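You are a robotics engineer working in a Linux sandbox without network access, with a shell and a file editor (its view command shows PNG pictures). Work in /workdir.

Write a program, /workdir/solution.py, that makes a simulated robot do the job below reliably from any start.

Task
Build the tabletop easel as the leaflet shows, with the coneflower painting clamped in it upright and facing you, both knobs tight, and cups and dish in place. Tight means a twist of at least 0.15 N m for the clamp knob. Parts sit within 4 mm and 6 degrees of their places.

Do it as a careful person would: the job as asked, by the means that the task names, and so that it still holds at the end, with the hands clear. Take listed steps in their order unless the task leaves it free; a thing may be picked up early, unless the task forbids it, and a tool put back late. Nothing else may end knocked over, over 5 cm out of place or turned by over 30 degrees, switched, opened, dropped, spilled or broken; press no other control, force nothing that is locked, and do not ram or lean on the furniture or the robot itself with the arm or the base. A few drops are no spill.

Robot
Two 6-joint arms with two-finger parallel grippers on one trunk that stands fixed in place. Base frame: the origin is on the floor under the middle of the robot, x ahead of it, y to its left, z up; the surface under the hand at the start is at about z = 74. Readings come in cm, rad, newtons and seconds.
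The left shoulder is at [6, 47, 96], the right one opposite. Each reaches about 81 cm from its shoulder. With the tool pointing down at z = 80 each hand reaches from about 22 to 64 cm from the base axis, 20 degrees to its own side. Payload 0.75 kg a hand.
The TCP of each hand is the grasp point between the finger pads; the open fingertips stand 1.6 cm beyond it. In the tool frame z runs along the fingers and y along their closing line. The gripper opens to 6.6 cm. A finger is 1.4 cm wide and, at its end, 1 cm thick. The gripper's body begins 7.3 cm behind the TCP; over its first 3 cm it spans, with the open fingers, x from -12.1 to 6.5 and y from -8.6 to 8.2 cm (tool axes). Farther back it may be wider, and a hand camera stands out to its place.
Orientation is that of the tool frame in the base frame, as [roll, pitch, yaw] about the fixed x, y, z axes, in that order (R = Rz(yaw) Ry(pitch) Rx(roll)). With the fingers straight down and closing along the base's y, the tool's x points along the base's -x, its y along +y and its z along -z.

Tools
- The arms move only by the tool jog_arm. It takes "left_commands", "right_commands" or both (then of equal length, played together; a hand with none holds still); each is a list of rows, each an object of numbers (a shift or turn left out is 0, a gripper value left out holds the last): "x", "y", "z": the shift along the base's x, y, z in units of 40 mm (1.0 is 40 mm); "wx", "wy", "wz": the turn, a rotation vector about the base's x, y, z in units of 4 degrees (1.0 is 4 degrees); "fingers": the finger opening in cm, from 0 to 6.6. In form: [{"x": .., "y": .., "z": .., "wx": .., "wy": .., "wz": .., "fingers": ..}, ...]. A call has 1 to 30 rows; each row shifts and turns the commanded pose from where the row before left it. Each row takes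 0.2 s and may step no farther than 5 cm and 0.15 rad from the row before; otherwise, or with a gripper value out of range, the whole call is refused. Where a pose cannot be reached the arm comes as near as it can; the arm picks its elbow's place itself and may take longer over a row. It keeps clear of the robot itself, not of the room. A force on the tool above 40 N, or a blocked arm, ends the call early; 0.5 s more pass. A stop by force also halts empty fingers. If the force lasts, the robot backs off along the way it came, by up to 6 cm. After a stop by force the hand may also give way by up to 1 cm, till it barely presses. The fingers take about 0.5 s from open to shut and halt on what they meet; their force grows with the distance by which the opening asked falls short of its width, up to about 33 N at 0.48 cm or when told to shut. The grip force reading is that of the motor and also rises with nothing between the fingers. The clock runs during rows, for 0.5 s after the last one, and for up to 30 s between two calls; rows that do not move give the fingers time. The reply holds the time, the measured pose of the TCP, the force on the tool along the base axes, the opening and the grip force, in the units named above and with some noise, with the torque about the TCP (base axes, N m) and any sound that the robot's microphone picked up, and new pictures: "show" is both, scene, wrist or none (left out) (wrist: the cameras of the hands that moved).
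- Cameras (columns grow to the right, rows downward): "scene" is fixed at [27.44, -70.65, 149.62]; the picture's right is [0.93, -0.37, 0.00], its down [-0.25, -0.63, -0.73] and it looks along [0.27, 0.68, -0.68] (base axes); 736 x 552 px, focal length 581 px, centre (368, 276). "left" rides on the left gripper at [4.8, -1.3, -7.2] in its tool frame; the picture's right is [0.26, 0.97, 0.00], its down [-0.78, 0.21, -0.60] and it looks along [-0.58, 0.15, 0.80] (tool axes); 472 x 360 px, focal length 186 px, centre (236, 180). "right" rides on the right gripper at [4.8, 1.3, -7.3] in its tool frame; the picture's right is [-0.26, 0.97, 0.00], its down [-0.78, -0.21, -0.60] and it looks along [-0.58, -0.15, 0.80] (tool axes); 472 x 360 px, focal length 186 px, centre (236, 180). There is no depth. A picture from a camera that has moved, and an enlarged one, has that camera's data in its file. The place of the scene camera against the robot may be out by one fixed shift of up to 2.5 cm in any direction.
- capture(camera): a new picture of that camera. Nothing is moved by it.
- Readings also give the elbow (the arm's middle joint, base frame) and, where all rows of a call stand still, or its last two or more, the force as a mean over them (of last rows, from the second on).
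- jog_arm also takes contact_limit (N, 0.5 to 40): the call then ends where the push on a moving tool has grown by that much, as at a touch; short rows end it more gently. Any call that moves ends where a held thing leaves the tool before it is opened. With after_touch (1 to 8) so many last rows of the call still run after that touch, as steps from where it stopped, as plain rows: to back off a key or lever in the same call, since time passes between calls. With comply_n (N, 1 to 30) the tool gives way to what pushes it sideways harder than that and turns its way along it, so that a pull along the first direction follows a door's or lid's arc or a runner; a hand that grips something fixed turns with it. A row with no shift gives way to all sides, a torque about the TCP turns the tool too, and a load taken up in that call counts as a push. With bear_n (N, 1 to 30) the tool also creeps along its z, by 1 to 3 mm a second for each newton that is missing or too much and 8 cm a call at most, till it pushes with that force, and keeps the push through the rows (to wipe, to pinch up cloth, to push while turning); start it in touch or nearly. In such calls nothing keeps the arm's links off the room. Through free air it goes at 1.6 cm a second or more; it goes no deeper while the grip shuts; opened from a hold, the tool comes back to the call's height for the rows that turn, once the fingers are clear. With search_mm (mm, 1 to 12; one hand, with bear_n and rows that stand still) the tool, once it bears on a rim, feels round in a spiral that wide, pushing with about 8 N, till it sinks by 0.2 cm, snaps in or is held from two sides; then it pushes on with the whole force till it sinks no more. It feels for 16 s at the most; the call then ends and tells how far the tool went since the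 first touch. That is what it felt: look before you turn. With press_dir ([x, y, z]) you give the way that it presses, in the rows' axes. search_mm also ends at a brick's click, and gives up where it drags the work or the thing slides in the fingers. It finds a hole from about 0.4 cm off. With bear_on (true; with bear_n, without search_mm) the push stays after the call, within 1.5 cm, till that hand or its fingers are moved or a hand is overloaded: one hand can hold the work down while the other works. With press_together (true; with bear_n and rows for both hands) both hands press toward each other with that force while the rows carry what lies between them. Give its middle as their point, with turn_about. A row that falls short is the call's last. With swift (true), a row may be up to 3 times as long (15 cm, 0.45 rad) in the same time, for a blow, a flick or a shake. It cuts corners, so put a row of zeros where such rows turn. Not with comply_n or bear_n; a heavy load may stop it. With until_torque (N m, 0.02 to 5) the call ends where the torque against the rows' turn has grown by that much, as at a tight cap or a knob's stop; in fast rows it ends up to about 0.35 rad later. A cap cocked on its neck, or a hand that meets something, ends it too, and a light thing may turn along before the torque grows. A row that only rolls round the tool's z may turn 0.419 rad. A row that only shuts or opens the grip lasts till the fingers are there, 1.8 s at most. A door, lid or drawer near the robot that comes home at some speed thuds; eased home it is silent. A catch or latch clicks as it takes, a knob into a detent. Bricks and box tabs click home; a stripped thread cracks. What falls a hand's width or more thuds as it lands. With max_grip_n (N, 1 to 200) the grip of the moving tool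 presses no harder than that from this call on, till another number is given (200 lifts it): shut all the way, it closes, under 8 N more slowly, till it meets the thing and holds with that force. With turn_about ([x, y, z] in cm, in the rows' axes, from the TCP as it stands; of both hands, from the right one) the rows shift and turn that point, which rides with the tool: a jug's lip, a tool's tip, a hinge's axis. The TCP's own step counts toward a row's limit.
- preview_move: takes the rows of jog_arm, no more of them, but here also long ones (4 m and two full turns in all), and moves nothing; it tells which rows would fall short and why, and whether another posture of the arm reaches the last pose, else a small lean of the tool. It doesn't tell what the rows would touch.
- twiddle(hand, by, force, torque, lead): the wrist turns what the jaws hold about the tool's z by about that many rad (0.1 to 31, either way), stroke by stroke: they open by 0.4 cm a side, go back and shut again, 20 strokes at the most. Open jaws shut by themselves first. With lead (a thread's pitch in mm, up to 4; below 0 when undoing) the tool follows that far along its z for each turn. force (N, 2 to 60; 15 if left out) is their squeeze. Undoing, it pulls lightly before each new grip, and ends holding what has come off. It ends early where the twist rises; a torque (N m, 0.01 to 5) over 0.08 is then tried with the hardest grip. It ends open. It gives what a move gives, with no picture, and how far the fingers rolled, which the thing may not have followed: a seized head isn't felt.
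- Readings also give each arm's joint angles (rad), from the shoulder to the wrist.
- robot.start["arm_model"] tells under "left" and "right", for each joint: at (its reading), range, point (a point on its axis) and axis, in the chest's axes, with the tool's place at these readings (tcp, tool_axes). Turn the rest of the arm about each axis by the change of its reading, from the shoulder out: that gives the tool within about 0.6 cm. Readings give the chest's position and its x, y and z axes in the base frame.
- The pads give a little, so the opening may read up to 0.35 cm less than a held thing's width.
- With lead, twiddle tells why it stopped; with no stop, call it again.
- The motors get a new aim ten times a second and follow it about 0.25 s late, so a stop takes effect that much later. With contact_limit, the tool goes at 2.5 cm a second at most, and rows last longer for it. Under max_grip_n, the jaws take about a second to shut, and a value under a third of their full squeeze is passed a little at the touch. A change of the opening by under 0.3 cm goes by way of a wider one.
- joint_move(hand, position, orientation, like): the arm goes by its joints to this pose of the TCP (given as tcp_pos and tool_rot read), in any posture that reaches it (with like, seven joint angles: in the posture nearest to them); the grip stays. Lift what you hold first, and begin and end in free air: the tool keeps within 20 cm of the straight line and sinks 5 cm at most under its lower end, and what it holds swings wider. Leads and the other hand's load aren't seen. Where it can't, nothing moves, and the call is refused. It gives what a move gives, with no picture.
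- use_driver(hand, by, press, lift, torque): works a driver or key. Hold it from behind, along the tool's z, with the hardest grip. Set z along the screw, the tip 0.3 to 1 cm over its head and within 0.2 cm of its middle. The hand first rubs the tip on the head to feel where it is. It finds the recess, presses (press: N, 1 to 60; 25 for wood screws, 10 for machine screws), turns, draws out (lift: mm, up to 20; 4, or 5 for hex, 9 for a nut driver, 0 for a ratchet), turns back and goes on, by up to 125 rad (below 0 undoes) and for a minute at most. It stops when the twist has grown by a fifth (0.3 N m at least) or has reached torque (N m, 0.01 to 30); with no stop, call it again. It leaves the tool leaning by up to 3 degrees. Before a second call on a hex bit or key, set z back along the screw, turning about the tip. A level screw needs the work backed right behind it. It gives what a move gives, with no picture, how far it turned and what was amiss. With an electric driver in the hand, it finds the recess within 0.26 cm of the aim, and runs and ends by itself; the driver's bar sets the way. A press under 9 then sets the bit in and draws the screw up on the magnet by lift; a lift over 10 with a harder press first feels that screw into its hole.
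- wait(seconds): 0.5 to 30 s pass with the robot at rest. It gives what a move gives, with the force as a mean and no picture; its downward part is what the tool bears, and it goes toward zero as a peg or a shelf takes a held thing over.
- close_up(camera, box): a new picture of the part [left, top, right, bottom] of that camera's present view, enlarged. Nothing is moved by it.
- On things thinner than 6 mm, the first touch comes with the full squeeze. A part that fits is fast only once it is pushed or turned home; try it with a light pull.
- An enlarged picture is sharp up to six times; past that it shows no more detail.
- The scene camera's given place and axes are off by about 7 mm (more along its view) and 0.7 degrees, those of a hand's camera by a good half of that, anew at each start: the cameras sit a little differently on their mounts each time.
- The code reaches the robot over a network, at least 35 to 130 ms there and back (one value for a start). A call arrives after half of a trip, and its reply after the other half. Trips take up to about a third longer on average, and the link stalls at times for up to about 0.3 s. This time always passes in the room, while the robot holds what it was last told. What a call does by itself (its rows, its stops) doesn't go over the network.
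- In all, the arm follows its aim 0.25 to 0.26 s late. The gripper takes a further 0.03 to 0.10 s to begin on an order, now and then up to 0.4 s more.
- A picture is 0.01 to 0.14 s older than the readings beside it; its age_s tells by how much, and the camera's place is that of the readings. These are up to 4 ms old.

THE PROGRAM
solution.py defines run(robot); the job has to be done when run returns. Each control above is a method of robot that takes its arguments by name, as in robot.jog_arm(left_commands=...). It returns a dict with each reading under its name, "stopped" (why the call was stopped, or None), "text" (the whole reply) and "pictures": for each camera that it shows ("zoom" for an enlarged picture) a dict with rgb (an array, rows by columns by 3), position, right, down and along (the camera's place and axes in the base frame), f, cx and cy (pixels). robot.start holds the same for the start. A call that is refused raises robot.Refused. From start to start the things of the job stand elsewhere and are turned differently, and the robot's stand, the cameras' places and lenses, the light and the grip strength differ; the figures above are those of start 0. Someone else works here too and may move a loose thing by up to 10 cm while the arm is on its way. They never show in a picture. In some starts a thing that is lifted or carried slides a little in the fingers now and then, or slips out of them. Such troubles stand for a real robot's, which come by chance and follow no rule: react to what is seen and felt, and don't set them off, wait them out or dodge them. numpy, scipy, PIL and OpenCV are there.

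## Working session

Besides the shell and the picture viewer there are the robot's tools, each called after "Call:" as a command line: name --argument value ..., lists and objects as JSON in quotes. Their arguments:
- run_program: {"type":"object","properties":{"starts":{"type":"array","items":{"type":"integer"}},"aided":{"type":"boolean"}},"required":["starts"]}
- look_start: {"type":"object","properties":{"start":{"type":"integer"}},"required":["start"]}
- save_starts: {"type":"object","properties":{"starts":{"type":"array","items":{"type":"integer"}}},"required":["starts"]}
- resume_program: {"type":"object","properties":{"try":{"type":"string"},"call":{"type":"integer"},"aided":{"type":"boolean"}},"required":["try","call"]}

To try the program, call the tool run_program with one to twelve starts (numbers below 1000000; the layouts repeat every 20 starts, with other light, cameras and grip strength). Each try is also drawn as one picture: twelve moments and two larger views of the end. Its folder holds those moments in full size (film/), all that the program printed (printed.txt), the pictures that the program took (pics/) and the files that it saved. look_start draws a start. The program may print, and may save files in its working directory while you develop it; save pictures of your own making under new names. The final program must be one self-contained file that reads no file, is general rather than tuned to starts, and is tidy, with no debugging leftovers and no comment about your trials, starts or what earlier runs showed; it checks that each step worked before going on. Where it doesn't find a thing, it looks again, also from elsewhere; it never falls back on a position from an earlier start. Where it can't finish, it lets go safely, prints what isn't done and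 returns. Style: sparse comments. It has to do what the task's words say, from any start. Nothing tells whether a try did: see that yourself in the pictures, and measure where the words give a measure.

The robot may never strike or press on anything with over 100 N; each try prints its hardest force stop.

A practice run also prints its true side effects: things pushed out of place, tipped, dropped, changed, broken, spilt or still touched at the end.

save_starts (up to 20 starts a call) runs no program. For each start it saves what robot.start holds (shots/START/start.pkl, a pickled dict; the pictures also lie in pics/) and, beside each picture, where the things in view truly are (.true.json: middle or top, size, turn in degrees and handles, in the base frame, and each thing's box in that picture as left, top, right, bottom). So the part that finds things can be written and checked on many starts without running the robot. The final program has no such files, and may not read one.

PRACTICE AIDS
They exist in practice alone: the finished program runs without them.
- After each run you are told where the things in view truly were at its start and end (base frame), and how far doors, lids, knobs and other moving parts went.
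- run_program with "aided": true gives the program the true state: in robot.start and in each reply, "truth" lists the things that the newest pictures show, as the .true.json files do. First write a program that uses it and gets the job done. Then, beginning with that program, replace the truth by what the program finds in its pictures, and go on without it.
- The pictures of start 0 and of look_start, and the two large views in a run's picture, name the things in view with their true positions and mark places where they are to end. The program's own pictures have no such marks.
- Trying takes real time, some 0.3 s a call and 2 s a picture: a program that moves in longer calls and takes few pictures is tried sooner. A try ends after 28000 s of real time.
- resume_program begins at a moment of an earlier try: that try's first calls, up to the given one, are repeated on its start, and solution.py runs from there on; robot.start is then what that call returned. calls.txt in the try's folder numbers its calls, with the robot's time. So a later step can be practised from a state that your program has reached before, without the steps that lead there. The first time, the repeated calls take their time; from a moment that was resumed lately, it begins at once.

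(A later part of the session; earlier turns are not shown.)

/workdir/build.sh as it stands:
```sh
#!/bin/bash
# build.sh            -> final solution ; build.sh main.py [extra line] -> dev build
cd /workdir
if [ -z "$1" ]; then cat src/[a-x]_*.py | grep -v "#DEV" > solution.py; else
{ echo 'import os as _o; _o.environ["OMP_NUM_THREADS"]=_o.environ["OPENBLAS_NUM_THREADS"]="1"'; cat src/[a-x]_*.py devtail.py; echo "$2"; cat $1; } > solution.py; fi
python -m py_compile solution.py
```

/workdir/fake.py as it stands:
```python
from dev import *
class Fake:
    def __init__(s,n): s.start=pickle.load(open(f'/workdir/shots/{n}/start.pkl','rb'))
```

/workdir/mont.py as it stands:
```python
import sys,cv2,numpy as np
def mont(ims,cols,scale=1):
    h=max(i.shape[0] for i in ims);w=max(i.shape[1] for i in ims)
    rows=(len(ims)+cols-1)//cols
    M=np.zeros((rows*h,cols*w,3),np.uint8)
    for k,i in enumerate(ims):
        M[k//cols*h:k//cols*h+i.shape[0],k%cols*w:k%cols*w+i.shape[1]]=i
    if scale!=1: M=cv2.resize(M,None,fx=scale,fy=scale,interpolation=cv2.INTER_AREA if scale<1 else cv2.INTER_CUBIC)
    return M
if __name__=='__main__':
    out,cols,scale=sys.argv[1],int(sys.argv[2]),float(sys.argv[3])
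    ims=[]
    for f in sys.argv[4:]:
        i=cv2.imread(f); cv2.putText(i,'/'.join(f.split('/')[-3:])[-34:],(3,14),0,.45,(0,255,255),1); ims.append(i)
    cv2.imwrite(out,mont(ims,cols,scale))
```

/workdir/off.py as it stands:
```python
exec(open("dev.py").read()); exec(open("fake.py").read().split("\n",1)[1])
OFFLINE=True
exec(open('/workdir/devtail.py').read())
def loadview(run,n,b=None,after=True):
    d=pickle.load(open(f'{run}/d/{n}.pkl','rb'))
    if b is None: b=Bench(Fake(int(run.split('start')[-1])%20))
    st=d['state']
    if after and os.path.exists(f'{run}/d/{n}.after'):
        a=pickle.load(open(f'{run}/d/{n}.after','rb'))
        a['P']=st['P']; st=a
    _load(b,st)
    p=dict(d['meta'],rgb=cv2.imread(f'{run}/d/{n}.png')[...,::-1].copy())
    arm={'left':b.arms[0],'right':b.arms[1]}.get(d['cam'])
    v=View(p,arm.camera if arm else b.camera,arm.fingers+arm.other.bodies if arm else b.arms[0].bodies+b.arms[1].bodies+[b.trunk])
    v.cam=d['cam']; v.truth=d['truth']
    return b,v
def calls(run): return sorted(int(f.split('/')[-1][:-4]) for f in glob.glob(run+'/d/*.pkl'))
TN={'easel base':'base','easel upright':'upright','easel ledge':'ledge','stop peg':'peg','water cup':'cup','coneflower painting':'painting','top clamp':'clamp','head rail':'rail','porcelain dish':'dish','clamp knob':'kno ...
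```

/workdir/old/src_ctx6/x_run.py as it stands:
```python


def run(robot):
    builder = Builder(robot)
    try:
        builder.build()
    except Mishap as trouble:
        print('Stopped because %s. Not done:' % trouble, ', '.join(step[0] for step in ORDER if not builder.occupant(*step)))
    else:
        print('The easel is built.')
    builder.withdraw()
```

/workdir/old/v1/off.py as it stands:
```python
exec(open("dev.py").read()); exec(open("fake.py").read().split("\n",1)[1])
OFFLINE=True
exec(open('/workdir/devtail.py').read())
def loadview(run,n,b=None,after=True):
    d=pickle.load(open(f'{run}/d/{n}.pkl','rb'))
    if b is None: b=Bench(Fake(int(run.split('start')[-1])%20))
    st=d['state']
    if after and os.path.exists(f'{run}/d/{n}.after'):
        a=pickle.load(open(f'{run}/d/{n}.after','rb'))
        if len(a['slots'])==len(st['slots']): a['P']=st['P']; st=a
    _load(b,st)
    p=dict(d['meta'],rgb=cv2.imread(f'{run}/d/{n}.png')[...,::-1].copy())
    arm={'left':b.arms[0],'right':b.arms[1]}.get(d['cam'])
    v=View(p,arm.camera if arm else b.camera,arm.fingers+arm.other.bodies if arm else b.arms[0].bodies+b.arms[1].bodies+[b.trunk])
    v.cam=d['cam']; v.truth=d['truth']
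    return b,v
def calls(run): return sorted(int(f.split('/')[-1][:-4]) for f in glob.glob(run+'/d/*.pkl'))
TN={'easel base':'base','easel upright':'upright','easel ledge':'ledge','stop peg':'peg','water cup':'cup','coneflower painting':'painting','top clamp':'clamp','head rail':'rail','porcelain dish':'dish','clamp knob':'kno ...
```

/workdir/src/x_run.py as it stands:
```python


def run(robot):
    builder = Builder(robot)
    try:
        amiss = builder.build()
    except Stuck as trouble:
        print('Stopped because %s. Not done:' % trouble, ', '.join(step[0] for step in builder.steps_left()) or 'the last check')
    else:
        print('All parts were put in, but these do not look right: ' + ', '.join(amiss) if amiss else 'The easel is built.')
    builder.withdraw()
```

```bash
cd /workdir && cat src/h_build.py src/x_run.py exp4.py
```

```text
# ---------------------------------------------------------------- the easel

def corners_first(x, y, lean, inward, last):
    """Tracks on which a foot dips one of its corners into the socket, finds both walls and straightens up."""
    steps = ((-inward, 0.2, 1), (-inward, -0.3, 1), (0.15, -0.4, 1), (0.2, -0.45, 0.65), (0.2, -0.5, 0.3), (0.15, -0.6, 0.05), (0, -last, 0))
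    return np.array([[pose(across * way + down * Z) @ turn(np.cross(Z, way), share * lean, way * (x, y, 0))
                      for across, down, share in steps] for way in box(SIDES, SIDES, (0,))])


LEDGE_Z, RAIL_TOP = PEG_HOLE + 0.7, SHOULDER + 1.2
PITCH, SNUG, HOME = 0.1, 0.17, 0.27
TIGHT, PATIENCE = 0.16, 9000
HEIGHTS = {'ledge': LEDGE_Z, 'clamp': LEDGE_Z + 12.6, 'rail': SHOULDER}
ORDER = (('upright', 1), ('upright', -1), ('peg', 1), ('peg', -1), ('ledge', 0), ('painting', 0), ('clamp', 0), ('rail', 0),
         ('knob', 1), ('knob', -1), ('dish', 0), ('cup', 1), ('cup', -1))
EASEL = Shape([box((-9.7, 9.7), (-10.5, 10.5), (0, 6)), apply(FRAME, bar((-2, 1.6), (0, RAIL_TOP + 1.6))),
               apply(FRAME, bar((-3.7, 0), (6, 9.5)))], step=None)


class Builder(Hands):
    def __init__(self, robot):
        super().__init__(robot)
        self.outline, self.setbacks = Body('easel', EASEL, parent=self.base), 0

    def placed(self, *names):
        return [p for p in self.parts if p.name in names and p.placed]

    def occupant(self, name, side):
        return next((p for p in self.placed(name) if p.side == side), None)

    def post(self, side):
        """The frame of an upright, or of where it is to stand."""
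        upright = self.occupant('upright', side)
        return upright.T if upright else self.outline.T @ FRAME @ shift(y=side * SPAN)

    def easel(self):
        left, right = self.post(1), self.post(-1)
        return pose((left + right)[:3, 3] / 2, facing((left + right)[:3, 2], apply(left, Z * SHAFT) - apply(right, Z * SHAFT)))

    def place(self, name, side):
        base, posts, slots = self.base, self.placed('upright'), [(0, s * SPAN, 0) for s in SIDES]
        ledge, rail = self.occupant('ledge', 0), self.occupant('rail', 0)
        if name == 'upright':
            return Place(lambda: self.outline.T @ FRAME @ shift(y=side * SPAN), SOCKET, [base], entries=corners_first(0.69, 0.99, 20, 0.2, 1.2))
        if name == 'peg':
            return Place(lambda: self.post(side) @ shift(-0.69, 0, PEG_HOLE) @ turn(Y, -90), 2, posts + [base], [(0, 0, -2)])
        if name in HEIGHTS:
            top, above = (STUD, 1.5) if name == 'rail' else (SHOULDER, 3.1)
            return Place(lambda: self.easel() @ shift(z=HEIGHTS[name]), top - HEIGHTS[name], posts, slots, above=above)
        if name == 'painting':
            return Place(lambda: pose(apply(ledge.T if ledge else self.easel() @ shift(z=LEDGE_Z), (-1.05, 0, 1.6)),
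                                      (self.easel() @ turn(Y, -5))[:3, :3]), 0.68, self.placed('ledge') + posts, slots, above=1.5)
        if name == 'knob':
            def seat():
                return apply(inv(self.post(side)) @ rail.T, (0, 0, 1.2))[2] if rail else RAIL_TOP
            return Thread(lambda: self.post(side) @ shift(z=seat()), STUD - RAIL_TOP, posts + self.placed('rail'))
        entries = corners_first(2.1, 3.2, 12, 0.3, 0.9) if name == 'dish' else shift(z=np.array([(0.25, -0.8)]))
        return Recess(lambda: self.outline.T @ shift(-6.365, 7.21 * side, PLATE - 0.7), 0.7, [base], entries=entries)

    def choose(self, name, place):
        """The part to use for a place: the one in hand, the one on its way in, or the nearest."""
        for attempt in range(3):
            if attempt:
                self.hunt()
            parts = [p for p in self.parts if p.name == name and not p.placed]
            if parts:
                return min(parts, key=lambda p: (not p.held, not self.engaged(p, place), abs(p.centre[1] - place.pose()[1, 3])))
        raise Stuck('no %s was found' % name)

    def site_base(self):
        """Turns the base on the board till it faces the robot; once it bears parts, only if it is far off."""
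        if self.base.placed and not self.gauge_easel():
            self.base.placed = False
            self.take_stock()
        for _ in range(6):
            if not self.base.found:
                self.hunt()
                continue
            goal, slack = self.board.T @ shift(-5.65, 0, 0), 3 if self.placed('upright') else 1
            degrees = heading(inv(goal) @ self.base.T)
            self.base.placed = self.base.level = abs(degrees) < 4 * slack and apart(goal, self.base.T)[0] < 2 + slack
            if self.base.placed:
                return
            log('SITE',*apart(goal,self.base.T)) #DEV
            self.empty_hands()
            turns = goal @ shift(y=-0.7 * (abs(degrees) > 15)) @ turn(Z, np.linspace(degrees, 0, 2 + int(abs(degrees) / 15)))
            poses = np.concatenate([[self.base.T], turns, [goal]])
            for count in range(len(poses), 2, -2):
                arm = self.seize(self.base, poses[:count], all_holds('base'))
                if arm:
                    break
            else:
                self.base.placed = self.base.level = abs(degrees) < 25
                if self.base.placed:
                    return
                break
            self.carry(arm, shift(z=0.15) @ poses[1:count], 1)
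            arm.target = None
            arm.settle(poses[count - 1] @ inv(self.base.local), 0.2, tries=2)
            self.let_go(arm)
            self.unsettle(self.base, 0.5)
            self.identify(arm, self.base)
            self.take_stock()
        raise Mishap('the base cannot be made to face the robot')

    def free(self, part):
        """Sees to it that the part can be picked up."""
        for attempt in range(7):
            if self.ease(part) < np.inf:
                return
            if not attempt:
                self.inspect(part)
                continue
            for other in self.parts:
                if other not in (part, self.base) and not other.placed and norm(other.centre - part.centre) < 22:
                    other.found = False
                    helps = self.ease(part) < np.inf
                    other.found = True
                    if helps and other.name != 'painting' and self.ease(other) < np.inf:
                        log('IN THE WAY',other.name) #DEV
                        self.fetch(other, self.place(other.name, 1), aside=True)
                        break
            else:
                self.shove(part)

    def make_room(self):
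        """Sets aside the parts that the easel would stand on or put out of reach."""
        self.site_base()
        for part in sorted(self.parts, key=lambda p: not p.held):
            if not part.placed and part.name not in ('upright', 'painting'):
                self.free(part)
                balls = part.shape.balls()
                if (part.held or self.ease(part, more=[self.outline]) > self.ease(part) + 2
                        or clearance(apply(part.T, balls[:, :3]), balls[:, 3], [self.outline]) < 0):
                    log('ASIDE',part.name) #DEV
                    self.fetch(part, self.place(part.name, 1), aside=True)

    def touches(self, arm, points, way, scatter, bodies):
        """Poses in which the shut fingertips stand at one of the points, pointing about that way; their costs and joint angles."""
        ways = unit(RANDOM.normal(size=(900, 3)) * scatter + way)
        R = rot(ways * RANDOM.uniform(-np.pi, np.pi, (900, 1))) @ swing(Z, ways)
        lead = (box((-0.7, 0.7), (-1, 1), (0,)) @ R.swapaxes(1, 2) @ way).max(1)
        T = pose(RANDOM.choice(points, 900) - 1.6 * ways - np.outer(lead, way), R)
        cost, q = arm.reach(T[:, None] @ shift(z=np.array((-6, -3, 0))), 0, bodies, 0.1)
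        return T, cost + 0.4 * (1 - ways @ way) / scatter ** 2, np.nan_to_num(q)

    def hold_down(self, arm, others):
        """Presses the base onto the board with the shut fingertips, from where they keep clear of the other bodies."""
        points = apply(self.base.T, box((-6.365,), (-7.21, 0, 7.21), (PLATE + 0.4,)))
        T, cost, q = self.touches(arm, points, -Z, 0.45, self.scenery(None) + others)
        cost += 8 / np.maximum(arm.room(q[:, -1], 0, others), 0.1)
        if cost.min() == np.inf:
            raise Mishap('there is no way to hold the easel down')
        T = T[cost.argmin()]
        self.travel(arm, q[cost.argmin(), 0], 0)
        arm.slide(T)
        arm.settle(T, 0.25, tries=2)
        arm.slide(shift(z=-1.9) @ T, 0.7, pressing=True)
        log('   holding down',arm.name,T[:3,2],arm.T[2,3]-T[2,3],arm.force) #DEV

    def poke(self, peg, place):
        """Pushes a peg home with the shut fingertips."""
        way, before, out = -place.pose()[:3, 2], place.pose(), self.short(peg, place)
        points = apply(place.pose(out + 1.5 + 0.5), box((-0.4, -0.55, -0.7), (0,), (0,)))
        T, cost, q, arm = min([(*self.touches(arm, points, way, 0.2, self.scenery(peg)), arm) for arm in self.arms],
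                              key=lambda option: option[1].min())
        if cost.min() == np.inf:
            raise Mishap('the peg cannot be pushed in')
        self.park(arm.other)
        self.travel(arm, q[cost.argmin(), 0], 3)
        self.sight(peg, place)
        T = place.pose() @ inv(before) @ T[cost.argmin()]
        arm.slide(T @ shift(z=-2), fingers=0)
        arm.slide(T)
        arm.settle(T, 0.15, PAD, tries=3)
        arm.slide(pose(way * (out + 1)) @ T, 0.5, pressing=True)
        log('   POKE',arm.name,'out %.2f'%out,'went %.2f'%((arm.T-T)[:3,3]@way),between(T[:3,2],way),arm.force) #DEV
        arm.draw_back()

    def trace(self, part, place, views):
        """Finds how far along its way into the place a part is; False if it isn't there."""
        before, results = self.belief.save(), []
        for out in np.arange(0, place.depth + 0.1, 0.4 + place.depth / 12):
            part.local, part.parent, part.found, part.level = inv(self.base.T) @ place.pose(out), self.base, True, False
            self.belief.forget(part, spread((0.07, 0.07, 0.25), 2.5))
            self.fit(views, place.sight + [part], 0.3)
            match = matches(views, part, self.blockers())
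            log('    trace',part.name,'%.2f'%out,len(match),'%.2f'%(np.sum(match)/(len(match)+1e-9)),'%.2f'%self.short(part,place)) #DEV
            if len(match) > 20 and match.mean() > 0.52 and self.engaged(part, place):
                results.append((np.sum(match - 0.45), self.belief.save()))
            self.belief.restore(before)
        if results:
            self.belief.restore(max(results, key=first)[1])
        return bool(results)

    def review(self, part, place):
        """Looks from close by at a place in the easel; True if the part is in it or on its way in."""
        points = np.vstack([apply(place.pose(out), part.shape.corners) for out in (0, place.depth)])
        arms = sorted(self.arms, key=lambda arm: (arm.held is not None, -arm.side * apply(inv(self.base.T), points)[:, 1].mean()))
        for arm in arms:
            if not arm.held:
                self.park(arm.other)
                head = points[(points - points.mean(0)) @ place.pose()[:3, 2] >= 0]
                way = unit(points.mean(0) - arm.shoulder.T[:3, 3])
                self.travel(arm, self.vantage(arm, head, 15 + part.shape.radius + place.depth / 2, way, 45), OPEN)
                self.gauge_easel()
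                if self.trace(part, place, self.views([arm], points + RANDOM.normal(size=points.shape) * 0.3)):
                    log('   REVIEW',part.name,offset(inv(place.pose())@part.T)*(1,1,1,57,57,57)) #DEV
                    return True
        return False

    def secure(self, peg, place):
        """Sees to it that a peg is all the way in; False if it can't be made out."""
        for _ in range(4):
            if not self.review(peg, place):
                return False
            if self.short(peg, place) < SNUG:
                break
            self.poke(peg, place)
        return self.short(peg, place) < HOME

    def screw_on(self, arm, knob, place):
        self.line_up(arm, knob, place, shift(z=0.25))
        self.carry(arm, place.pose(place.depth - 0.5))
        self.carry(arm, place.pose(place.depth - 0.5) @ turn(Z, np.arange(-10, -61, -10)), 1.5)
        self.sight(knob, place)
        log('   on stud',offset(inv(place.pose())@knob.T),arm.force) #DEV
        if not self.engaged(knob, place):
            raise Mishap('the knob is not on its stud')

    def stroking(self, knob, place):
        """The arm, joint angles and track in the knob's frame with which the knob is best turned from the side."""
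        holds, out = all_holds('knob'), self.short(knob, place)
        holds = holds.only((holds.width > 2) & (holds.G[:, 0, 2, 2] < -0.4))
        options = [(*self.steering(knob, place.pose(out) @ turn(Z, np.linspace(0, -d, 2 + d // 20)), holds), d)
                   for d in (150, 120, 90, 60, 45)]
        cost, arm, G, width, q, degrees = min(options, key=lambda option: option[0] + 400 / option[-1])
        if cost == np.inf:
            raise Mishap('the knob cannot be turned')
        log('   strokes',arm.name,degrees,G[:3,2]) #DEV
        self.park(arm.other)
        self.travel(arm, q, width + WIDER)
        return arm, turn(Z, np.linspace(0, -degrees, 13)) @ G, degrees / 360

    def stroke(self, arm, track, knob, gripping):
        """Turns the hand along the track and back; returns the twist that it felt at the far end."""
        gap = arm.gap
        arm.slide(track[0])
        arm.settle(track[0], 0.18, PAD, tries=2)
        if gripping:
            arm.grip(0)
        arm.slide(pose(-0.2 * knob.T[:3, 2]) @ track[1:], 3, pressing=True)
        twist, arm.target = arm.twist(knob.T), None
        log('   STROKE',gripping,offset(inv(track[-1])@arm.T)[:3],arm.force,'raw %.2f'%(arm.torque@knob.T[:3,2]),'gap %.2f'%arm.gap,'twist %.2f'%twist) #DEV
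        if gripping:
            arm.grip(gap)
        arm.slide(track[::-1] @ shift(z=-1), 3.5)
        return twist

    def turn_down(self, knob, place):
        """Turns the knob by a few turns at most, the other hand holding the easel down; True once it is tight."""
        arm, track, share = self.stroking(knob, place)
        swept = arm.line(place.pose(self.short(knob, place)) @ track)[::8]
        self.hold_down(arm.other, [body for q in swept for body in arm.bodies_at(q)])
        idle, hard, heights = None, 0, []
        while hard < 3 and len(heights) < (6 if heights and heights[-1] < 0.16 else 3):
            for body in [knob, self.base] + self.placed('upright', 'rail'):
                self.unsettle(body, 0.08)
            self.sight(knob, place)
            heights.append(self.short(knob, place))
            log('   HEIGHT %.3f'%heights[-1],'easel',(inv(self.board.T)@self.base.T)[:2,3],'%.1f'%heading(self.base.T),[(t['yaw'],t['centre'][2]) for t in self.robot.truth or () if t['name']=='clamp knob' and norm(t['centre']-knob.centre)<6]) #DEV
            T = pose(knob.T[:3, 3] - PITCH / 2 * knob.T[:3, 2], place.pose()[:3, :3]) @ track
            if idle is None and heights[-1] < 0.2:
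                idle = max(self.stroke(arm, T, knob, False) for _ in range(2))
            for _ in range(int(np.ceil(1 / share))):
                if hard < 3:
                    twist = self.stroke(arm, T, knob, True)
                    hard += idle is not None and twist > idle + TIGHT
        arm.draw_back()
        arm.other.draw_back(5, shift(z=1.5))
        return hard >= 3

    def tighten(self, knob, place):
        """Screws the knob tight, pushing the pegs back in whenever the rocking has made them creep."""
        for _ in range(4):
            tight = self.turn_down(knob, place)
            for peg in self.placed('peg'):
                self.secure(peg, self.place('peg', peg.side))
            self.site_base()
            if tight:
                return
        raise Mishap('the knob does not get tight')

    def insert(self, part, place):
        """Fetches a part and puts it in its place, or a knob on its stud."""
        self.free(part)
        arm = self.fetch(part, place)
        self.bring(arm, part, place)
        self.check_hold(arm)
        self.watch(arm.other, place)
        self.sight(part, place)
        (self.screw_on if part.name == 'knob' else self.put_in)(arm, part, place)
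        return arm

    def fit_part(self, name, side):
        self.site_base()
        place = self.place(name, side)
        part, arm = self.choose(name, place), None
        log('STEP',name,side) #DEV
        try:
            if part.held or not self.engaged(part, place):
                arm = self.insert(part, place)
            elif name not in ('knob', 'peg') and self.short(part, place) > HOME:
                self.square(part, place.pose())
                arm = self.seize(part, place.pose(np.linspace(self.short(part, place), place.last, 5)), all_holds(name))
                if arm and place.last:
                    self.carry(arm, place.pose(place.depth + 0.7))
                    self.put_in(arm, part, place)
            if arm and type(place) is Place:
                self.press_home(arm, part, place)
                self.carry(arm, place.pose(-0.1))
        except Mishap:
            if part.held and self.engaged(part, place, 1):
                arm = self.holder(part)
                arm.draw_back(0, pose(place.pose()[:3, 2] * (place.depth + 1.5 - self.short(part, place))))
            raise
        if arm:
            self.release(arm, part, place)
        if name == 'knob' and self.engaged(part, place):
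            self.tighten(part, place)
        if name == 'peg' and self.short(part, place) > SNUG:
            self.secure(part, place)
        if not self.home(part, place):
            raise Mishap('the %s is not home' % name)
        self.belief.attach(part, self.base)
        part.placed, part.side = True, side
        checkpoint('in_%s%d'%(part.name,self.kit.index(part))) #DEV

    def check_easel(self):
        """Looks at the parts that were put in. Those that are no longer home count as not placed if they can be
        put in anew; the names of the others are returned."""
        parts, doubtful = [self.occupant(*step) for step in ORDER if self.occupant(*step)], []
        if not parts or not self.base.placed:
            return doubtful
        points = np.vstack([p.corners for p in parts])
        for arm in self.arms:
            way = unit(points.mean(0) - arm.shoulder.T[:3, 3] * (1, 0.4, 1))
            self.travel(arm, self.vantage(arm, points, 26, way), OPEN)
        self.gauge_easel()
        for part in parts:
            views, place = self.views(self.arms, part.corners), self.place(part.name, part.side)
            self.unsettle(part, 0.1)
            self.fit(views, place.sight + [part], 0.55)
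            log('   CHECK',part.name,'%.2f'%self.borne_out(views,part),offset(inv(place.pose())@part.T)*(1,1,1,57,57,57)) #DEV
            if self.belied(views, part, 0.45) or not self.home(part, place):
                doubtful.append(part)
        amiss = []
        for part in doubtful:
            place = self.place(part.name, part.side)
            if not ((self.secure if part.name == 'peg' else self.review)(part, place) and self.home(part, place)):
                part.placed = part.name not in ('dish', 'cup', parts[-1].name)
                amiss += [part.name] * part.placed
        return amiss

    def home(self, part, place):
        return self.engaged(part, place) and self.short(part, place) < HOME

    def empty_hands(self):
        for arm in self.arms:
            if arm.held:
                self.fetch(arm.held, self.place(arm.held.name, 1), aside=True)

    def recover(self):
        """Finds out how things stand after a mishap."""
        for arm in self.arms:
            arm.target = None
            if arm.held is self.base:
                self.let_go(arm)
            if arm.held:
                arm.grip(0)
                if arm.gap < 0.6 * (arm.width - 0.1) - 0.05:
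                    self.belief.attach(arm.held, self.base)
                    arm.held.found, arm.held = False, None
            if not arm.held:
                arm.grip(arm.gap + 1)
        lost = []
        for part in self.kit:
            if part.parent is self.base and not part.placed:
                places = [self.place(*step) for step in self.steps_left() if step[0] == part.name and self.base.placed]
                if not (places and norm(part.centre - places[0].pose()[:3, 3]) < 25 and self.review(part, places[0])):
                    self.belief.attach(part, None)
                    part.local, part.found = shift(z=min(BOARD_Z + 3 - part.centre[2], 0)) @ part.T, False
                    lost.append(part)
        self.take_stock(lost)

    def steps_left(self):
        return [step for step in ORDER if not self.occupant(*step)]

    def persist(self, action, *arguments):
        """Does something, and after a mishap finds out how things stand and tries again."""
        for attempt in range(10):
            try:
                if attempt:
                    self.recover()
                return action(*arguments)
            except (Mishap, self.robot.Refused) as trouble:
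                log('MISHAP',str(trouble)[:200]) #DEV
                reason = str(trouble)
            if self.arms[0].time > PATIENCE:
                break
            self.setbacks += 1
        raise Stuck(reason)

    def next_step(self):
        if self.setbacks % 3 == 2:
            self.empty_hands()
            self.check_easel()
            self.setbacks += 1
            self.recover()
        self.fit_part(*self.steps_left()[0])
        self.setbacks = 0

    def build(self):
        """Takes the steps in their order; returns the names of the parts that don't look right in the end."""
        self.persist(self.get_bearings)
        checkpoint('seen') #DEV
        with contextlib.suppress(Stuck):
            self.persist(self.make_room)
        for _ in range(4):
            self.setbacks = 0
            while self.steps_left():
                self.persist(self.next_step)
            self.persist(self.site_base)
            amiss = self.persist(self.check_easel)
            if not self.steps_left():
                return amiss
            self.persist(self.recover)
        raise Stuck('parts keep coming out of their places')

    def withdraw(self):
        """Sets down what is still held and takes the hands clear."""
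        for action in (self.empty_hands, *[functools.partial(self.park, arm) for arm in self.arms]):
            try:
                action()
            except (Mishap, self.robot.Refused) as trouble:
                print('While taking the hands clear:', trouble)
_run=run
def run(robot):
    global ORDER
    n=int(_os.getcwd().split('start')[-1])
    if n in STEPS_: ORDER=STEPS_[n]; Builder.make_room=lambda s:s.site_base()
    guarded(lambda:_run(_Robot(robot)))cat: src/x_run.py: No such file or directory
```

```bash
cd /workdir && ls -la --time-style=full-iso src solution.py old | head -40; tail -30 solution.py; grep -n "def run" -r --include=*.py . | grep -v runs/ | head -20; grep -n "class Stuck\|class Mishap" -r src
```

```text
-rw-r--r-- 1 agent agent 132732 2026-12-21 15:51:36.791844411 +0000 solution.py

old:
total 36
drwxr-xr-x  3 agent agent 4096 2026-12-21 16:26:27.924702866 +0000 .
drwxr-xr-x 11 agent agent 4096 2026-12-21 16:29:00.720708132 +0000 ..
-rw-r--r--  1 agent agent 7313 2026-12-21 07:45:46.853816769 +0000 a_geom.py
-rw-r--r--  1 agent agent 3646 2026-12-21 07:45:46.853867205 +0000 b_parts.py
-rw-r--r--  1 agent agent 9431 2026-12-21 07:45:46.853893255 +0000 c_vision.py
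drwxr-xr-x  2 agent agent 4096 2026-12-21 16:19:53.316689266 +0000 v1

src:
total 156
drwxr-xr-x  2 agent agent  4096 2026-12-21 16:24:55.732699688 +0000 .
drwxr-xr-x 11 agent agent  4096 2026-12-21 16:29:00.720708132 +0000 ..
-rw-r--r--  1 agent agent 13539 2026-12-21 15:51:36.772538765 +0000 a_geom.py
-rw-r--r--  1 agent agent  5653 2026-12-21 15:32:37.992698835 +0000 b_parts.py
-rw-r--r--  1 agent agent 12233 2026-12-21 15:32:25.433979842 +0000 c_vision.py
-rw-r--r--  1 agent agent 11499 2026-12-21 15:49:31.517156021 +0000 d_find.py
-rw-r--r--  1 agent agent 17580 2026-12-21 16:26:28.007855125 +0000 e_arm.py
-rw-r--r--  1 agent agent 13955 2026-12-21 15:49:31.518432829 +0000 f_bench.py
-rw-r--r--  1 agent agent 38711 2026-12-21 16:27:56.876067562 +0000 g_handling.py
-rw-r--r--  1 agent agent 22832 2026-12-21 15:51:36.771962828 +0000 h_build.py
            self.persist(self.make_room)
        for _ in range(4):
            self.setbacks = 0
            while self.steps_left():
                self.persist(self.next_step)
            self.persist(self.site_base)
            amiss = self.persist(self.check_easel)
            if not self.steps_left():
                return amiss
            self.persist(self.recover)
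        raise Stuck('parts keep coming out of their places')

    def withdraw(self):
        """Sets down what is still held and takes the hands clear."""
        for action in (self.empty_hands, *[functools.partial(self.park, arm) for arm in self.arms]):
            try:
                action()
            except (Mishap, self.robot.Refused) as trouble:
                print('While taking the hands clear:', trouble)


def run(robot):
    builder = Builder(robot)
    try:
        amiss = builder.build()
    except Stuck as trouble:
        print('Stopped because %s. Not done:' % trouble, ', '.join(step[0] for step in builder.steps_left()) or 'the last check')
    else:
        print('All parts were put in, but these do not look right: ' + ', '.join(amiss) if amiss else 'The easel is built.')
    builder.withdraw()
./solution.py:2568:def run(robot):
./exp3.py:3:def run(robot):
./dims.py:83:def run(name,mk,d,fixed,R0,starts=(0,1,13,18),alts=(np.eye(4),),show=2,cov=(.25,2),rounds=(8,6,4,3,3,2,2),only=None):
./exp6.py:28:def run(robot):
./exp1.py:1:def run(robot):
./exp4.py:2:def run(robot):
./t2.py:2:src=open('exp_cal.py').read(); exec(src[:src.index('def run')])
./exp2.py:21:def run(robot):
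./exp5.py:33:def run(robot):
./exp_cal.py:21:def run(robot):
src/a_geom.py:20:class Mishap(Exception):
src/a_geom.py:24:class Stuck(Exception):
```

```bash
cd /workdir && (echo; echo; sed -n '/^def run(robot)/,$p' solution.py) > src/x_run.py && cat src/x_run.py && cp solution.py bak/solution_1551.py && ./build.sh && diff solution.py bak/solution_1551.py; sed -n 1,60p src/a_geom.py; cat ed.py lg2.sh
```

```text
def run(robot):
    builder = Builder(robot)
    try:
        amiss = builder.build()
    except Stuck as trouble:
        print('Stopped because %s. Not done:' % trouble, ', '.join(step[0] for step in builder.steps_left()) or 'the last check')
    else:
        print('All parts were put in, but these do not look right: ' + ', '.join(amiss) if amiss else 'The easel is built.')
    builder.withdraw()
1160c1160
<     def skim(self, start, end, bearing=True):
---
>     def skim(self, start, end):
1165c1165
<             self.slide(pose(lag * way - 0.15 * Z) @ end, 0.4, pressing=True, **(BEARING if SK else {}))
---
>             self.slide(pose(lag * way - 0.15 * Z) @ end, 0.4, pressing=True, **(BEARING if SKIM[0] else {}))
1731c1731
<         along, widest = (corners - part.centre) @ way, np.clip(np.ptp(corners @ across) / 2 - 2, 0, 5)
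---
>         along, gap = (corners - part.centre) @ way, np.clip(np.ptp(corners @ across) / 2 - 2, 0, 3)
1741,1746c1741,1744
<         for gap in widest * np.array((0.6, 1, 0.3, 0)):
<             floor = ground.height(trail[:, None] + np.outer((-1.3, -0.2, 0.2, 1.3) + np.repeat((-gap, gap), 2) / 2, across))
<             if np.ptp(floor, axis=0).max() < 0.1 and floor.max() + 0.1 < corners[along < along.min() + 0.5, 2].mean():
<                 R = np.concatenate([facing(leaning(way, np.arange(-45, 46, 15)), s * across) for s in SIDES])
<                 yield tracks(R, ends, floor.max() + 0.12, 1), gap
<                 break
---
>         floor = ground.height(trail[:, None] + np.outer((-1.3, -0.2, 0.2, 1.3) + np.repeat((-gap, gap), 2) / 2, across))
>         if np.ptp(floor, axis=0).max() < 0.1 and floor.max() + 0.1 < corners[along < along.min() + 0.5, 2].mean():
>             R = np.concatenate([facing(leaning(way, np.arange(-45, 46, 15)), s * across) for s in SIDES])
>             yield tracks(R, ends, floor.max() + 0.12, 1), gap
1756c1754
<         havens = [(7, 40, 0) if part.corners[:, 2].max() > BOARD_Z else (-19, 52, 0)] if flat else [(0, 24, 0), (0, -24, 0)]
---
>         havens = apply(self.board.T, [(6, 39, 0), (-19, 52, -1.1)] if flat else [(0, 24, 0), (0, -24, 0)])
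1760c1758
<             return norm((apply(T, part.shape.centre) - apply(self.board.T, havens))[:, :2], axis=1).min()
---
>             return norm((apply(T, part.shape.centre) - havens) * (1, 1, 30 * flat), axis=1).min()
1767,1773c1765,1767
<             bumps, T = 0, part.T
<             for length in np.arange(1.2, 20 if flat else 8, 1.2):
<                 moved = pose(1.2 * way) @ T
<                 (T,), _ = ground.rest(PATTERNS[part.name], apply(moved, part.shape.centre)[None], moved[None, :3, :3])
<                 if (T - moved)[2, 3] > 0.45 or any(room(T, [body]) < min(0.3, room(part.T, [body]) - 0.1)
<                                                    for body in (self.rests, self.base)):
<                     break
---
>             bumps = 0
>             for length in np.arange(1, 20 if flat else 8, 1.2):
>                 T = pose(length * way) @ part.T
1775a1770,1772
>                 if any(room(T, [body]) < min(least, room(part.T, [body]) - 0.1)
>                        for body, least in ((self.rests, 0.3), (self.base, 0.3), (self.board, -0.1))):
>                     break
1777,1778c1774,1775
<                 nearer = 30 + away(T) if away(T) < away(part.T) - 0.5 else np.inf
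<                 steady = not flat or ground.level(part.name, T, 1.2) is not None
---
>                 if flat and ground.level(part.name, T, 1.2) is None:
>                     continue
1780c1777
<                            for tracks, gap in self.push_tracks(part, way, length, ground) if steady or nearer < np.inf]
---
>                            for tracks, gap in self.push_tracks(part, way, length, ground)]
1782c1779
<                     worth = min(self.ease(part, T), nearer) if steady else nearer
---
>                     worth = min(self.ease(part, T), 30 + away(T) if away(T) < away(part.T) - 1 else np.inf)
1784c1781
<                         cost += 2 * (1 + tracks[:, 0, 2, 2]) + worth + 0.08 * length + bumps + 3 * (level is None and not flat)
---
>                         cost += 2 * (1 + tracks[:, 0, 2, 2]) + worth + 0.15 * length + bumps + 3 * (level is None)
1921c1918
<             arm.skim(*stages(), bearing=under < 1.3)
---
>             arm.skim(*stages())
"""Builds the tabletop easel. Lengths are in cm, poses are 4 x 4 matrices in a world tied to the board."""
import contextlib
import functools
import itertools

import cv2
import numpy as np
from numpy.linalg import inv, norm
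from scipy.sparse.csgraph import dijkstra
from scipy.spatial import ConvexHull
from scipy.spatial.transform import Rotation

X, Y, Z = np.eye(3)
EYE = np.eye(4)
DEG = np.pi / 180
RANDOM = np.random.default_rng(0)
cv2.setNumThreads(1)


class Mishap(Exception):
    """A step did not work out and has to be tried again."""


class Stuck(Exception):
    """The job cannot be finished."""


# ---------------------------------------------------------------- geometry

def first(row):
    return row[0]


def unit(v):
    return np.asarray(v, float) / (norm(v, axis=-1, keepdims=True) + 1e-12)


def skew(v):
    return np.cross(np.eye(3), np.asarray(v, float)[..., None, :])


def rot(vec):
    angle = norm(vec, axis=-1)[..., None, None]
    k = skew(vec) / (angle + 1e-12)
    return np.eye(3) + np.sin(angle) * k + (1 - np.cos(angle)) * k @ k


def rotvec(R):
    return Rotation.from_matrix(R[:3, :3]).as_rotvec()


def pose(p=(0, 0, 0), R=np.eye(3)):
    T = np.zeros(np.broadcast_shapes(np.shape(p)[:-1], R.shape[:-2]) + (4, 4))
    T[..., :3, :3], T[..., :3, 3], T[..., 3, 3] = R, p, 1
    return T


def shift(x=0.0, y=0.0, z=0.0):
    return pose(np.stack(np.broadcast_arrays(x, y, z), -1))

def sub(f,a,b,n=1):
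    f='/workdir/src/'+[x for x in __import__('os').listdir('/workdir/src') if x.startswith(f)][0]
    s=open(f).read(); assert s.count(a)>=1,(f,a); open(f,'w').write(s.replace(a,b) if n==0 else s.replace(a,b,n))
def cut(f,a,z,b):
    """replace from a up to (not incl.) z"""
    f='/workdir/src/'+[x for x in __import__('os').listdir('/workdir/src') if x.startswith(f)][0]
    s=open(f).read(); i=s.index(a); j=len(s) if z is None else s.index(z,i+1); open(f,'w').write(s[:i]+b+s[j:])
#!/bin/bash
# lg2.sh RUNDIR from to [pattern]: condensed log between call numbers
awk -v a=${2:-0} -v b=${3:-99999} '$1+0>=a && $1+0<=b' /workdir/runs/$1/log.txt | grep -v '|   fit .*[0-9] *[0-9.]*s$\|CHECKPOINT\||     [a-z]* [0-9]\|^  \|^Trace\|^$\|^During' | grep "${4:-.}" | sed 's/  */ /g; s/np.float64//g' | cut -c1-${W:-140}
```

```bash
cd /workdir && ls runs; grep -h CHECKPOINT runs/022_start3/log.txt; grep -h CHECKPOINT runs/022_start16/log.txt; cat exp6.py; du -sh runs shots; df -h /workdir | tail -1; find /workdir -type f | wc -l
```

```text
001_start0
003_start17
004_start0
005_start0
005_start1
005_start13
005_start18
006_start1
006_start14
006_start17
007_start0
007_start10
008_start0
009_start0
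010_start0
011_start0
011_start1
011_start10
011_start13
011_start14
011_start17
011_start8
012_start0
012_start11
012_start13
012_start16
012_start18
012_start2
012_start3
013_start3
014_start3
015_start3
016_start3
017_start3
018_start15
018_start16
018_start2
018_start3
018_start5
019_start12
019_start6
020_start16
021_start16
022_start10
022_start14
022_start16
022_start2
022_start3
40 87| CHECKPOINT seen cpu 28
109 190| CHECKPOINT in_upright2 cpu 36
181 309| CHECKPOINT in_upright1 cpu 46
276 422| CHECKPOINT in_rail6 cpu 57
323 491| CHECKPOINT on_knob11 cpu 65
500 896| CHECKPOINT in_knob11 cpu 78
540 954| CHECKPOINT on_knob10 cpu 83
730 1363| CHECKPOINT in_knob10 cpu 95
41 97| CHECKPOINT seen cpu 39
160 341| CHECKPOINT in_upright2 cpu 83
206 421| CHECKPOINT in_upright1 cpu 90
279 517| CHECKPOINT in_peg12 cpu 100
353 618| CHECKPOINT in_peg13 cpu 109
429 726| CHECKPOINT in_ledge5 cpu 119
491 808| CHECKPOINT in_painting3 cpu 135
542 867| CHECKPOINT in_clamp4 cpu 142
608 967| CHECKPOINT in_rail6 cpu 152
652 1028| CHECKPOINT on_knob11 cpu 159
def probe(b,arm,down,gap):
    down=unit(down)
    R=(turn(Z,np.arange(0,360,15))@pose(R=swing(down,-Z)))[:,:3,:3]
    fb=arm.hand_balls(gap); low=(fb[:,:3]@down+fb[:,3]).max()
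    P=apply(b.board.T,box((-8,0,8),(-52,-58,-64),(0,))); P[:,2]=TABLE_Z+low
    T=pose(P[:,None],R[None]).reshape(-1,4,4)
    c,q=arm.reach(shift(z=np.array([3.,1,-2.5]))@T[:,None],gap,[x for x in b.obstacles(arm) if x.name!='room'],1)
    c=c+0.3*np.nan_to_num(norm((q[:,0]-arm.q)*PACE,axis=1))
    i=c.argmin()
    if c[i]==np.inf: log('no reach',down); return
    T=T[i]; b.travel(arm,q[i,0],gap); arm.settle(shift(z=1.5)@T,0.15)
    for dz in np.arange(1,-4,-.35):
        arm.slide(shift(z=dz)@T,0.5,pressing=True)
        if arm.T[2,3]-T[2,3]-dz>0.55: break
    b.orient(b.snap(arm)); d=-arm.T[2,:3]
    log('PROBE',d,'gap %.2f'%arm.gap,'h %.2f'%(arm.T[2,3]-TABLE_Z),'model %.2f'%((fb[:,:3]@d+fb[:,3]).max()),arm.force)
    arm.slide(shift(z=4)@T); arm.target=None
def job(b):
    arm=b.arms[1]
    for s in SIDES:
        for slant,gap in ((35,2.8),(27,2.8),(15,2.8),(15,6.6),(27,6.6),(0,2.8)):
            try: probe(b,arm,(0,s*np.cos(slant*DEG),np.sin(slant*DEG)),gap)
            except Mishap as e: log(e)
    for s,slant in ((1,75),(1,60),(1,45),(1,30),(-1,75),(-1,60),(-1,45)):
        try: probe(b,arm,(s*np.cos(slant*DEG),0,np.sin(slant*DEG)),2.8)
        except Mishap as e: log(e)
    b.park(arm)
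def run(robot):
    b=resumed(robot,'018_start16/ck_seen',Builder); guarded(lambda:job(b))
594M	runs
63M	shots
/dev/vda        252G  2.1G   80G   3% /
2314
```

```bash
cd /workdir && wc -l t2[0-7].py fake.py off.py dev.py; head -50 t20.py; cat dev.py; for f in t23 t24 t25 t26 t27; do echo "== $f"; head -5 $f.py | cut -c1-200; done
```

```text
   30 t20.py
   45 t21.py
   11 t22.py
   16 t23.py
   12 t24.py
   11 t25.py
    3 t26.py
   19 t27.py
    3 fake.py
   18 off.py
   13 dev.py
  181 total
exec(open("off.py").read())
def ck(run,tag='seen',cls=None):
    s=pickle.load(open(f'runs/{run}/ck_{tag}.pkl','rb')); b=(cls or Builder)(Fake(int(run.split('start')[1])%20)); _load(b,s); return b
_log=log
def log(*a): pass
def why(b,p,pl):
    h=all_holds(p.name)
    return ' '.join('%s pick %d goal %d'%(a.name,np.isfinite(b.approaches(a,p,h)[0].min(1)).sum(),np.isfinite(b.deliveries(a,p,h,pl)[0].min(1)).sum()) for a in b.arms)
def virtual(b):
    def pick(arm,p,G,w,q): arm.held=p; arm.width=w; p.parent=arm.hand; p.local=inv(G); print(arm.name[0],end='')
    def down(arm,p,s): arm.held=None; p.parent=None; p.local=s.T; print('_'+p.name[:3],end=' ')
    def over(arm,p,G,w,*a): arm.held=None; print('>',end=''); pick(arm.other,p,G,w,0)
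    def shove(p):
        o=min(b.pushes(p),key=first,default=[np.inf])
        if o[0]==np.inf: raise Mishap('no push for '+p.name)
        print('[push %s %.0f %s]'%(p.name,o[0],(o[-1]-p.T)[:2,3].round(0)),end=''); p.local=o[-1]
    b.pick,b.set_down,b.hand_over,b.shove,b.inspect=pick,down,over,shove,lambda p:0; b.gauge_easel=lambda:True; b.deepen=lambda a,p:0
def play(b):
    t=time.time(); virtual(b); b.base.local=b.board.T@shift(-5.65,0,0); b.base.placed=True
    try: b.make_room()
    except Mishap as e: print('\n  FAIL room',e)
    for name,side in ORDER:
        pl=b.place(name,side); p=b.choose(name,pl); print(' ',name[:3],end=':')
        try: b.free(p); b.fetch(p,pl)
        except Mishap as e: print('\n  FAIL',name,side,p.centre.round(1),'up',p.T[2,:3].round(2),why(b,p,pl),e)
        p.parent=None; p.local=pl.pose(); p.placed=True; b.arms[0].held=b.arms[1].held=None
    print(' %.0fs'%(time.time()-t))
if __name__=='__main__':
    for run in sys.argv[1:]:
        b=ck(run); print('==',run,b.board.T[:2,3],[p.name for p in b.kit if not p.found]); play(b)
import os
os.environ["OMP_NUM_THREADS"]=os.environ["OPENBLAS_NUM_THREADS"]="1"
import pickle,json,sys,os,glob,time
for f in sorted(glob.glob('/workdir/src/[a-x]_*.py')): exec(compile(open(f).read(),f,'exec'))
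from mont import mont
np.set_printoptions(precision=3,suppress=True,linewidth=160)
def draw(view,bodies,blockers=(),scale=1,gap=3):
    im=cv2.resize(np.ascontiguousarray(view.rgb[...,::-1]).astype(np.uint8),None,fx=scale,fy=scale,interpolation=cv2.INTER_CUBIC)
    for k,b in enumerate(bodies):
        uv=Outline(view,b,blockers,gap,2000).uv
        col=[(0,255,0),(255,255,0),(255,0,255),(255,0,0),(0,255,255)][k%5]
        for p in (uv+.5)*scale-.5: im[int(round(p[1])),int(round(p[0]))]=col; im[min(int(round(p[1]))+1,im.shape[0]-1),int(round(p[0]))]=col
    return im
== t23
exec(open("t20.py").read().split("if __name__")[0])
for run in ('012_start0','012_start3','012_start2','012_start16','012_start13'):
    b=ck(run); b.base.local=b.board.T@shift(-5.65,0,.1)
    for name,side in ORDER[:8]:
        p=b.choose(name,side); p.local=b.place(name,side).pose(); p.placed=True
== t24
exec(open("off.py").read())
ims=[]
for run,n in [a.split(':') for a in sys.argv[1:]]:
    b,v=loadview('runs/'+run,int(n)); im=np.ascontiguousarray(v.rgb[...,::-1]**1.0*1.7).clip(0,255).astype(np.uint8)
    for arm in b.arms:
== t25
exec(open("off.py").read())
# wide wrist views that show the other hand
for run in sorted(glob.glob('runs/018_start1[56]')+glob.glob('runs/018_start3')):
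  for n in calls(run):
    d=pickle.load(open(f'{run}/d/{n}.pkl','rb'))
== t26
exec(open("off.py").read())
for n,s in ((69,1),(89,1),(104,1),(129,1),(155,-1),(168,-1),(180,-1),(206,-1)):
    b,v=loadview('runs/021_start16',n); a=b.arms[1]; print(n,apply(inv(b.board.T)@a.T,[(0,0,0),(0,8.5*s,-9)]).round(1).tolist(),a.q)
== t27
from dev import *
ims=[]
for s in (1,8,14,17,18,19,10,11):
    tr={}
    for f in glob.glob(f'shots/{s}/pics/*.true.json'):
```

```bash
cd /workdir && sed -n 60,352p src/a_geom.py | grep -n "^def \|^class \|    def \|\"\"\"" | cut -c1-170; grep -n "^def \|^class \|    def \|\"\"\"\|^[A-Z]* =" src/c_vision.py src/d_find.py | cut -c1-190
```

```text
3:def turn(axis, degrees, about=np.zeros(3)):
8:def facing(z, y):
9:    """The rotation with this z axis and its y axis as near as can be to y."""
15:def nudge(six):
19:def offset(T):
23:def apply(T, points):
28:def adjoint(T):
35:def apart(A, B):
36:    """Distance and angle in degrees between two poses."""
41:def between(a, b):
45:def blend(A, B, t):
49:def swing(a, b):
50:    """The smallest rotation that takes direction a to direction b."""
54:def heading(T):
58:def box(xs, ys, zs):
62:def prism(outline, zs):
66:def lathe(profile, x=0.0, y=0.0, sides=24):
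72:def octagon(hx, hy, cut):
76:class Convex:
77:    def __init__(self, corners):
93:    def depth(self, points):
94:        """Negative inside; outside, no more than the true distance."""
97:    def distance(self, points):
98:        """From the box or the cylinder that holds this solid."""
103:    def span(self, eye, rays):
104:        """Where the rays eye + t * ray enter and leave."""
109:    def balls(self):
110:        """Rows of centre and radius that fill the solid, and its corners."""
117:class Shape:
118:    """Convex solids less convex holes, with points along the edges that a camera may see."""
120:    def __init__(self, solids, holes=(), step=0.15, blur=0.02, keep=None, rough=False):
129:    def trace_edges(self, step, keep):
147:    def balls(self):
150:    def inside(self, points):
156:    def hides(self, eye, points):
157:        """Which points lie behind this shape as seen from eye (all in the shape's frame)."""
177:class Body:
178:    """A frame that may carry a shape and ride on a parent."""
180:    def __init__(self, name, shape=None, local=EYE, parent=None):
184:    def T(self):
188:    def centre(self):
191:    def chain(self):
194:    def basis(self):
195:        """The twists, in its own axes, of its uncertain coordinates."""
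198:    def move(self, step):
202:def clearance(centres, radii, bodies, cap=3.0):
203:    """For each set of balls, how near it comes to the bodies."""
222:def hidden(eye, points, bodies):
235:def spread(cm, degrees):
236:    """A pose covariance from one or three figures each for shift and turn."""
240:class Belief:
241:    """The joint covariance of all uncertain bodies: the arms' errors, the cameras' mounts and the parts."""
243:    def __init__(self):
246:    def forget(self, body, cov, frame=None):
253:    def loosen(self, body, cov, frame=None):
254:        """Adds cov, given in the body's own axes or in those of a frame."""
260:    def rates(self, body, other, frame):
261:        """How the body moves against the other, as a twist in frame, with each coordinate."""
269:    def attach(self, body, parent):
270:        """Lets the body ride on another parent from now on."""
276:    def reframe(self, body, T):
277:        """Takes another frame in the body, at T in the present one."""
282:    def move(self, step):
287:    def save(self):
290:    def restore(self, saved):
src/c_vision.py:5:SLACK = spread(0.015, 0.1)
src/c_vision.py:8:def stated_pose(picture):
src/c_vision.py:13:class View:
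src/c_vision.py:14:    """A picture, the body that its camera rides on and the bodies of the robot that may be in the way."""
src/c_vision.py:16:    def __init__(self, picture, camera, screens=()):
src/c_vision.py:23:    def tone(self, stride=1):
src/c_vision.py:28:    def freeze(self):
src/c_vision.py:29:        """Keeps the picture usable after the arms have moved."""
src/c_vision.py:34:    def pixels(self, local):
src/c_vision.py:37:    def project(self, points):
src/c_vision.py:40:    def within(self, uv, margin=2):
src/c_vision.py:43:    def rays(self, uv):
src/c_vision.py:47:    def on_level(self, uv, z):
src/c_vision.py:51:    def sample(self, image, uv):
src/c_vision.py:57:    def crossings(self, uv, normal, reach, stride):
src/c_vision.py:58:        """Offsets, in strides, and strengths of the picture's edges along each normal."""
src/c_vision.py:73:    def edge_maps(self, level):
src/c_vision.py:74:        """For each of eight directions, the edges with that normal, in a picture shrunk 2 ** level times."""
src/c_vision.py:92:    def edge_score(self, uv, normal, level):
src/c_vision.py:100:class Outline:
src/c_vision.py:101:    """The edge points of a body that a view shows."""
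src/c_vision.py:103:    def __init__(self, view, body, blockers, gap=5, most=260):
src/c_vision.py:123:    def update(self):
src/c_vision.py:124:        """Pixels, normals, and how the pixels move with a twist about the body's centre."""
src/c_vision.py:133:    def links(self, belief):
src/c_vision.py:137:def fit(belief, views, bodies, blockers, least=0.45):
src/c_vision.py:138:    """Moves all that is uncertain until the bodies' edges lie on those in the pictures, or else leaves it be.
src/c_vision.py:139:    Returns the share of edge points that match, and their number."""
src/c_vision.py:140:    def outlines():
src/c_vision.py:166:def fine_step(belief, sets, drift, reach):
src/c_vision.py:167:    """The step that best lays the edge points on the edges within reach pixels; the share that match; the covariance."""
src/c_vision.py:195:def matches(views, body, blockers):
src/c_vision.py:196:    """For each edge point of the body that the views show, how well the picture bears it out."""
src/c_vision.py:205:def coarse_step(belief, sets):
src/c_vision.py:206:    """A random search for the likely step that best lays the edges on the pictures' own.
src/c_vision.py:207:    Also returns by how many pixels it moves them, and by how many they might have been off."""
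src/d_find.py:6:OAK = (0.13, -0.16, -0.1), (0.05, 0.08, 0.4)
src/d_find.py:7:WHITE = (-0.06, 0.15, 0.15), (0.05, 0.07, 0.3)
src/d_find.py:8:TINTS = {'base': OAK, 'ledge': OAK, 'rail': OAK, 'dish': WHITE, 'painting': WHITE,
src/d_find.py:13:PICTURE = {'petal': box((-0.2,), (-1, 0.5, 2, 3.5), (5.5, 6.5)), 'leaf': box((-0.2,), (-3.4, -4.6), (2.9,)),
src/d_find.py:15:UPS = {'base': [Z], 'upright': [-X, -X, Y], 'painting': [-X], 'ledge': [Z, Z, Z, -Z, X, -X],
src/d_find.py:18:FLIPS = {name: [turn(axis, 180, SHAPES[name].centre) for axis in axes]
src/d_find.py:21:KIT = ['base', 'upright', 'upright', 'painting', 'clamp', 'ledge', 'rail', 'dish', 'cup', 'cup', 'knob', 'knob', 'peg', 'peg']
src/d_find.py:23:AROUND = np.float32(turn(Z, np.arange(0, 360, 15))[:, :3, 0])
src/d_find.py:24:SIGHTS = unit(RANDOM.normal(size=(150, 3)))
src/d_find.py:27:def tints(view):
src/d_find.py:32:def silhouette(view, bodies):
src/d_find.py:43:class Pattern:
src/d_find.py:44:    """A few of a shape's edge points with the directions from which each shows, and points of known colour."""
src/d_find.py:46:    def __init__(self, name):
src/d_find.py:61:    def visible(self, eyes):
src/d_find.py:66:PATTERNS = {name: Pattern(name) for name in UPS}
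src/d_find.py:69:class Ground:
src/d_find.py:70:    """The heights of what a part may lie on."""
src/d_find.py:72:    def __init__(self, bodies):
src/d_find.py:78:    def cells(self, points):
src/d_find.py:81:    def height(self, points):
src/d_find.py:85:    def rest(self, pattern, places, R, ways=AROUND[::4], margin=-0.1):
src/d_find.py:86:        """Poses with these turns and their centres over these places, lowered till they touch; and how far from
src/d_find.py:87:        lying steady each is."""
src/d_find.py:95:    def level(self, name, T, margin=-0.1):
src/d_find.py:96:        """The pose near T in which a part would lie level and steady, if there is one."""
src/d_find.py:104:class Search:
src/d_find.py:105:    """Looks for parts that lie on the table or the board, in views whose cameras have been placed."""
src/d_find.py:107:    def __init__(self, views, board, leaflet, ground, known):
src/d_find.py:116:    def score(self, pattern, T, likeness, blur):
src/d_find.py:138:    def candidates(self, name, near=None, radius=0.0):
src/d_find.py:139:        """The likeliest poses of a part, with their scores."""
src/d_find.py:175:def distinct(name, T, scores, most):
src/d_find.py:176:    """The best scoring poses that are not like a better one."""
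```

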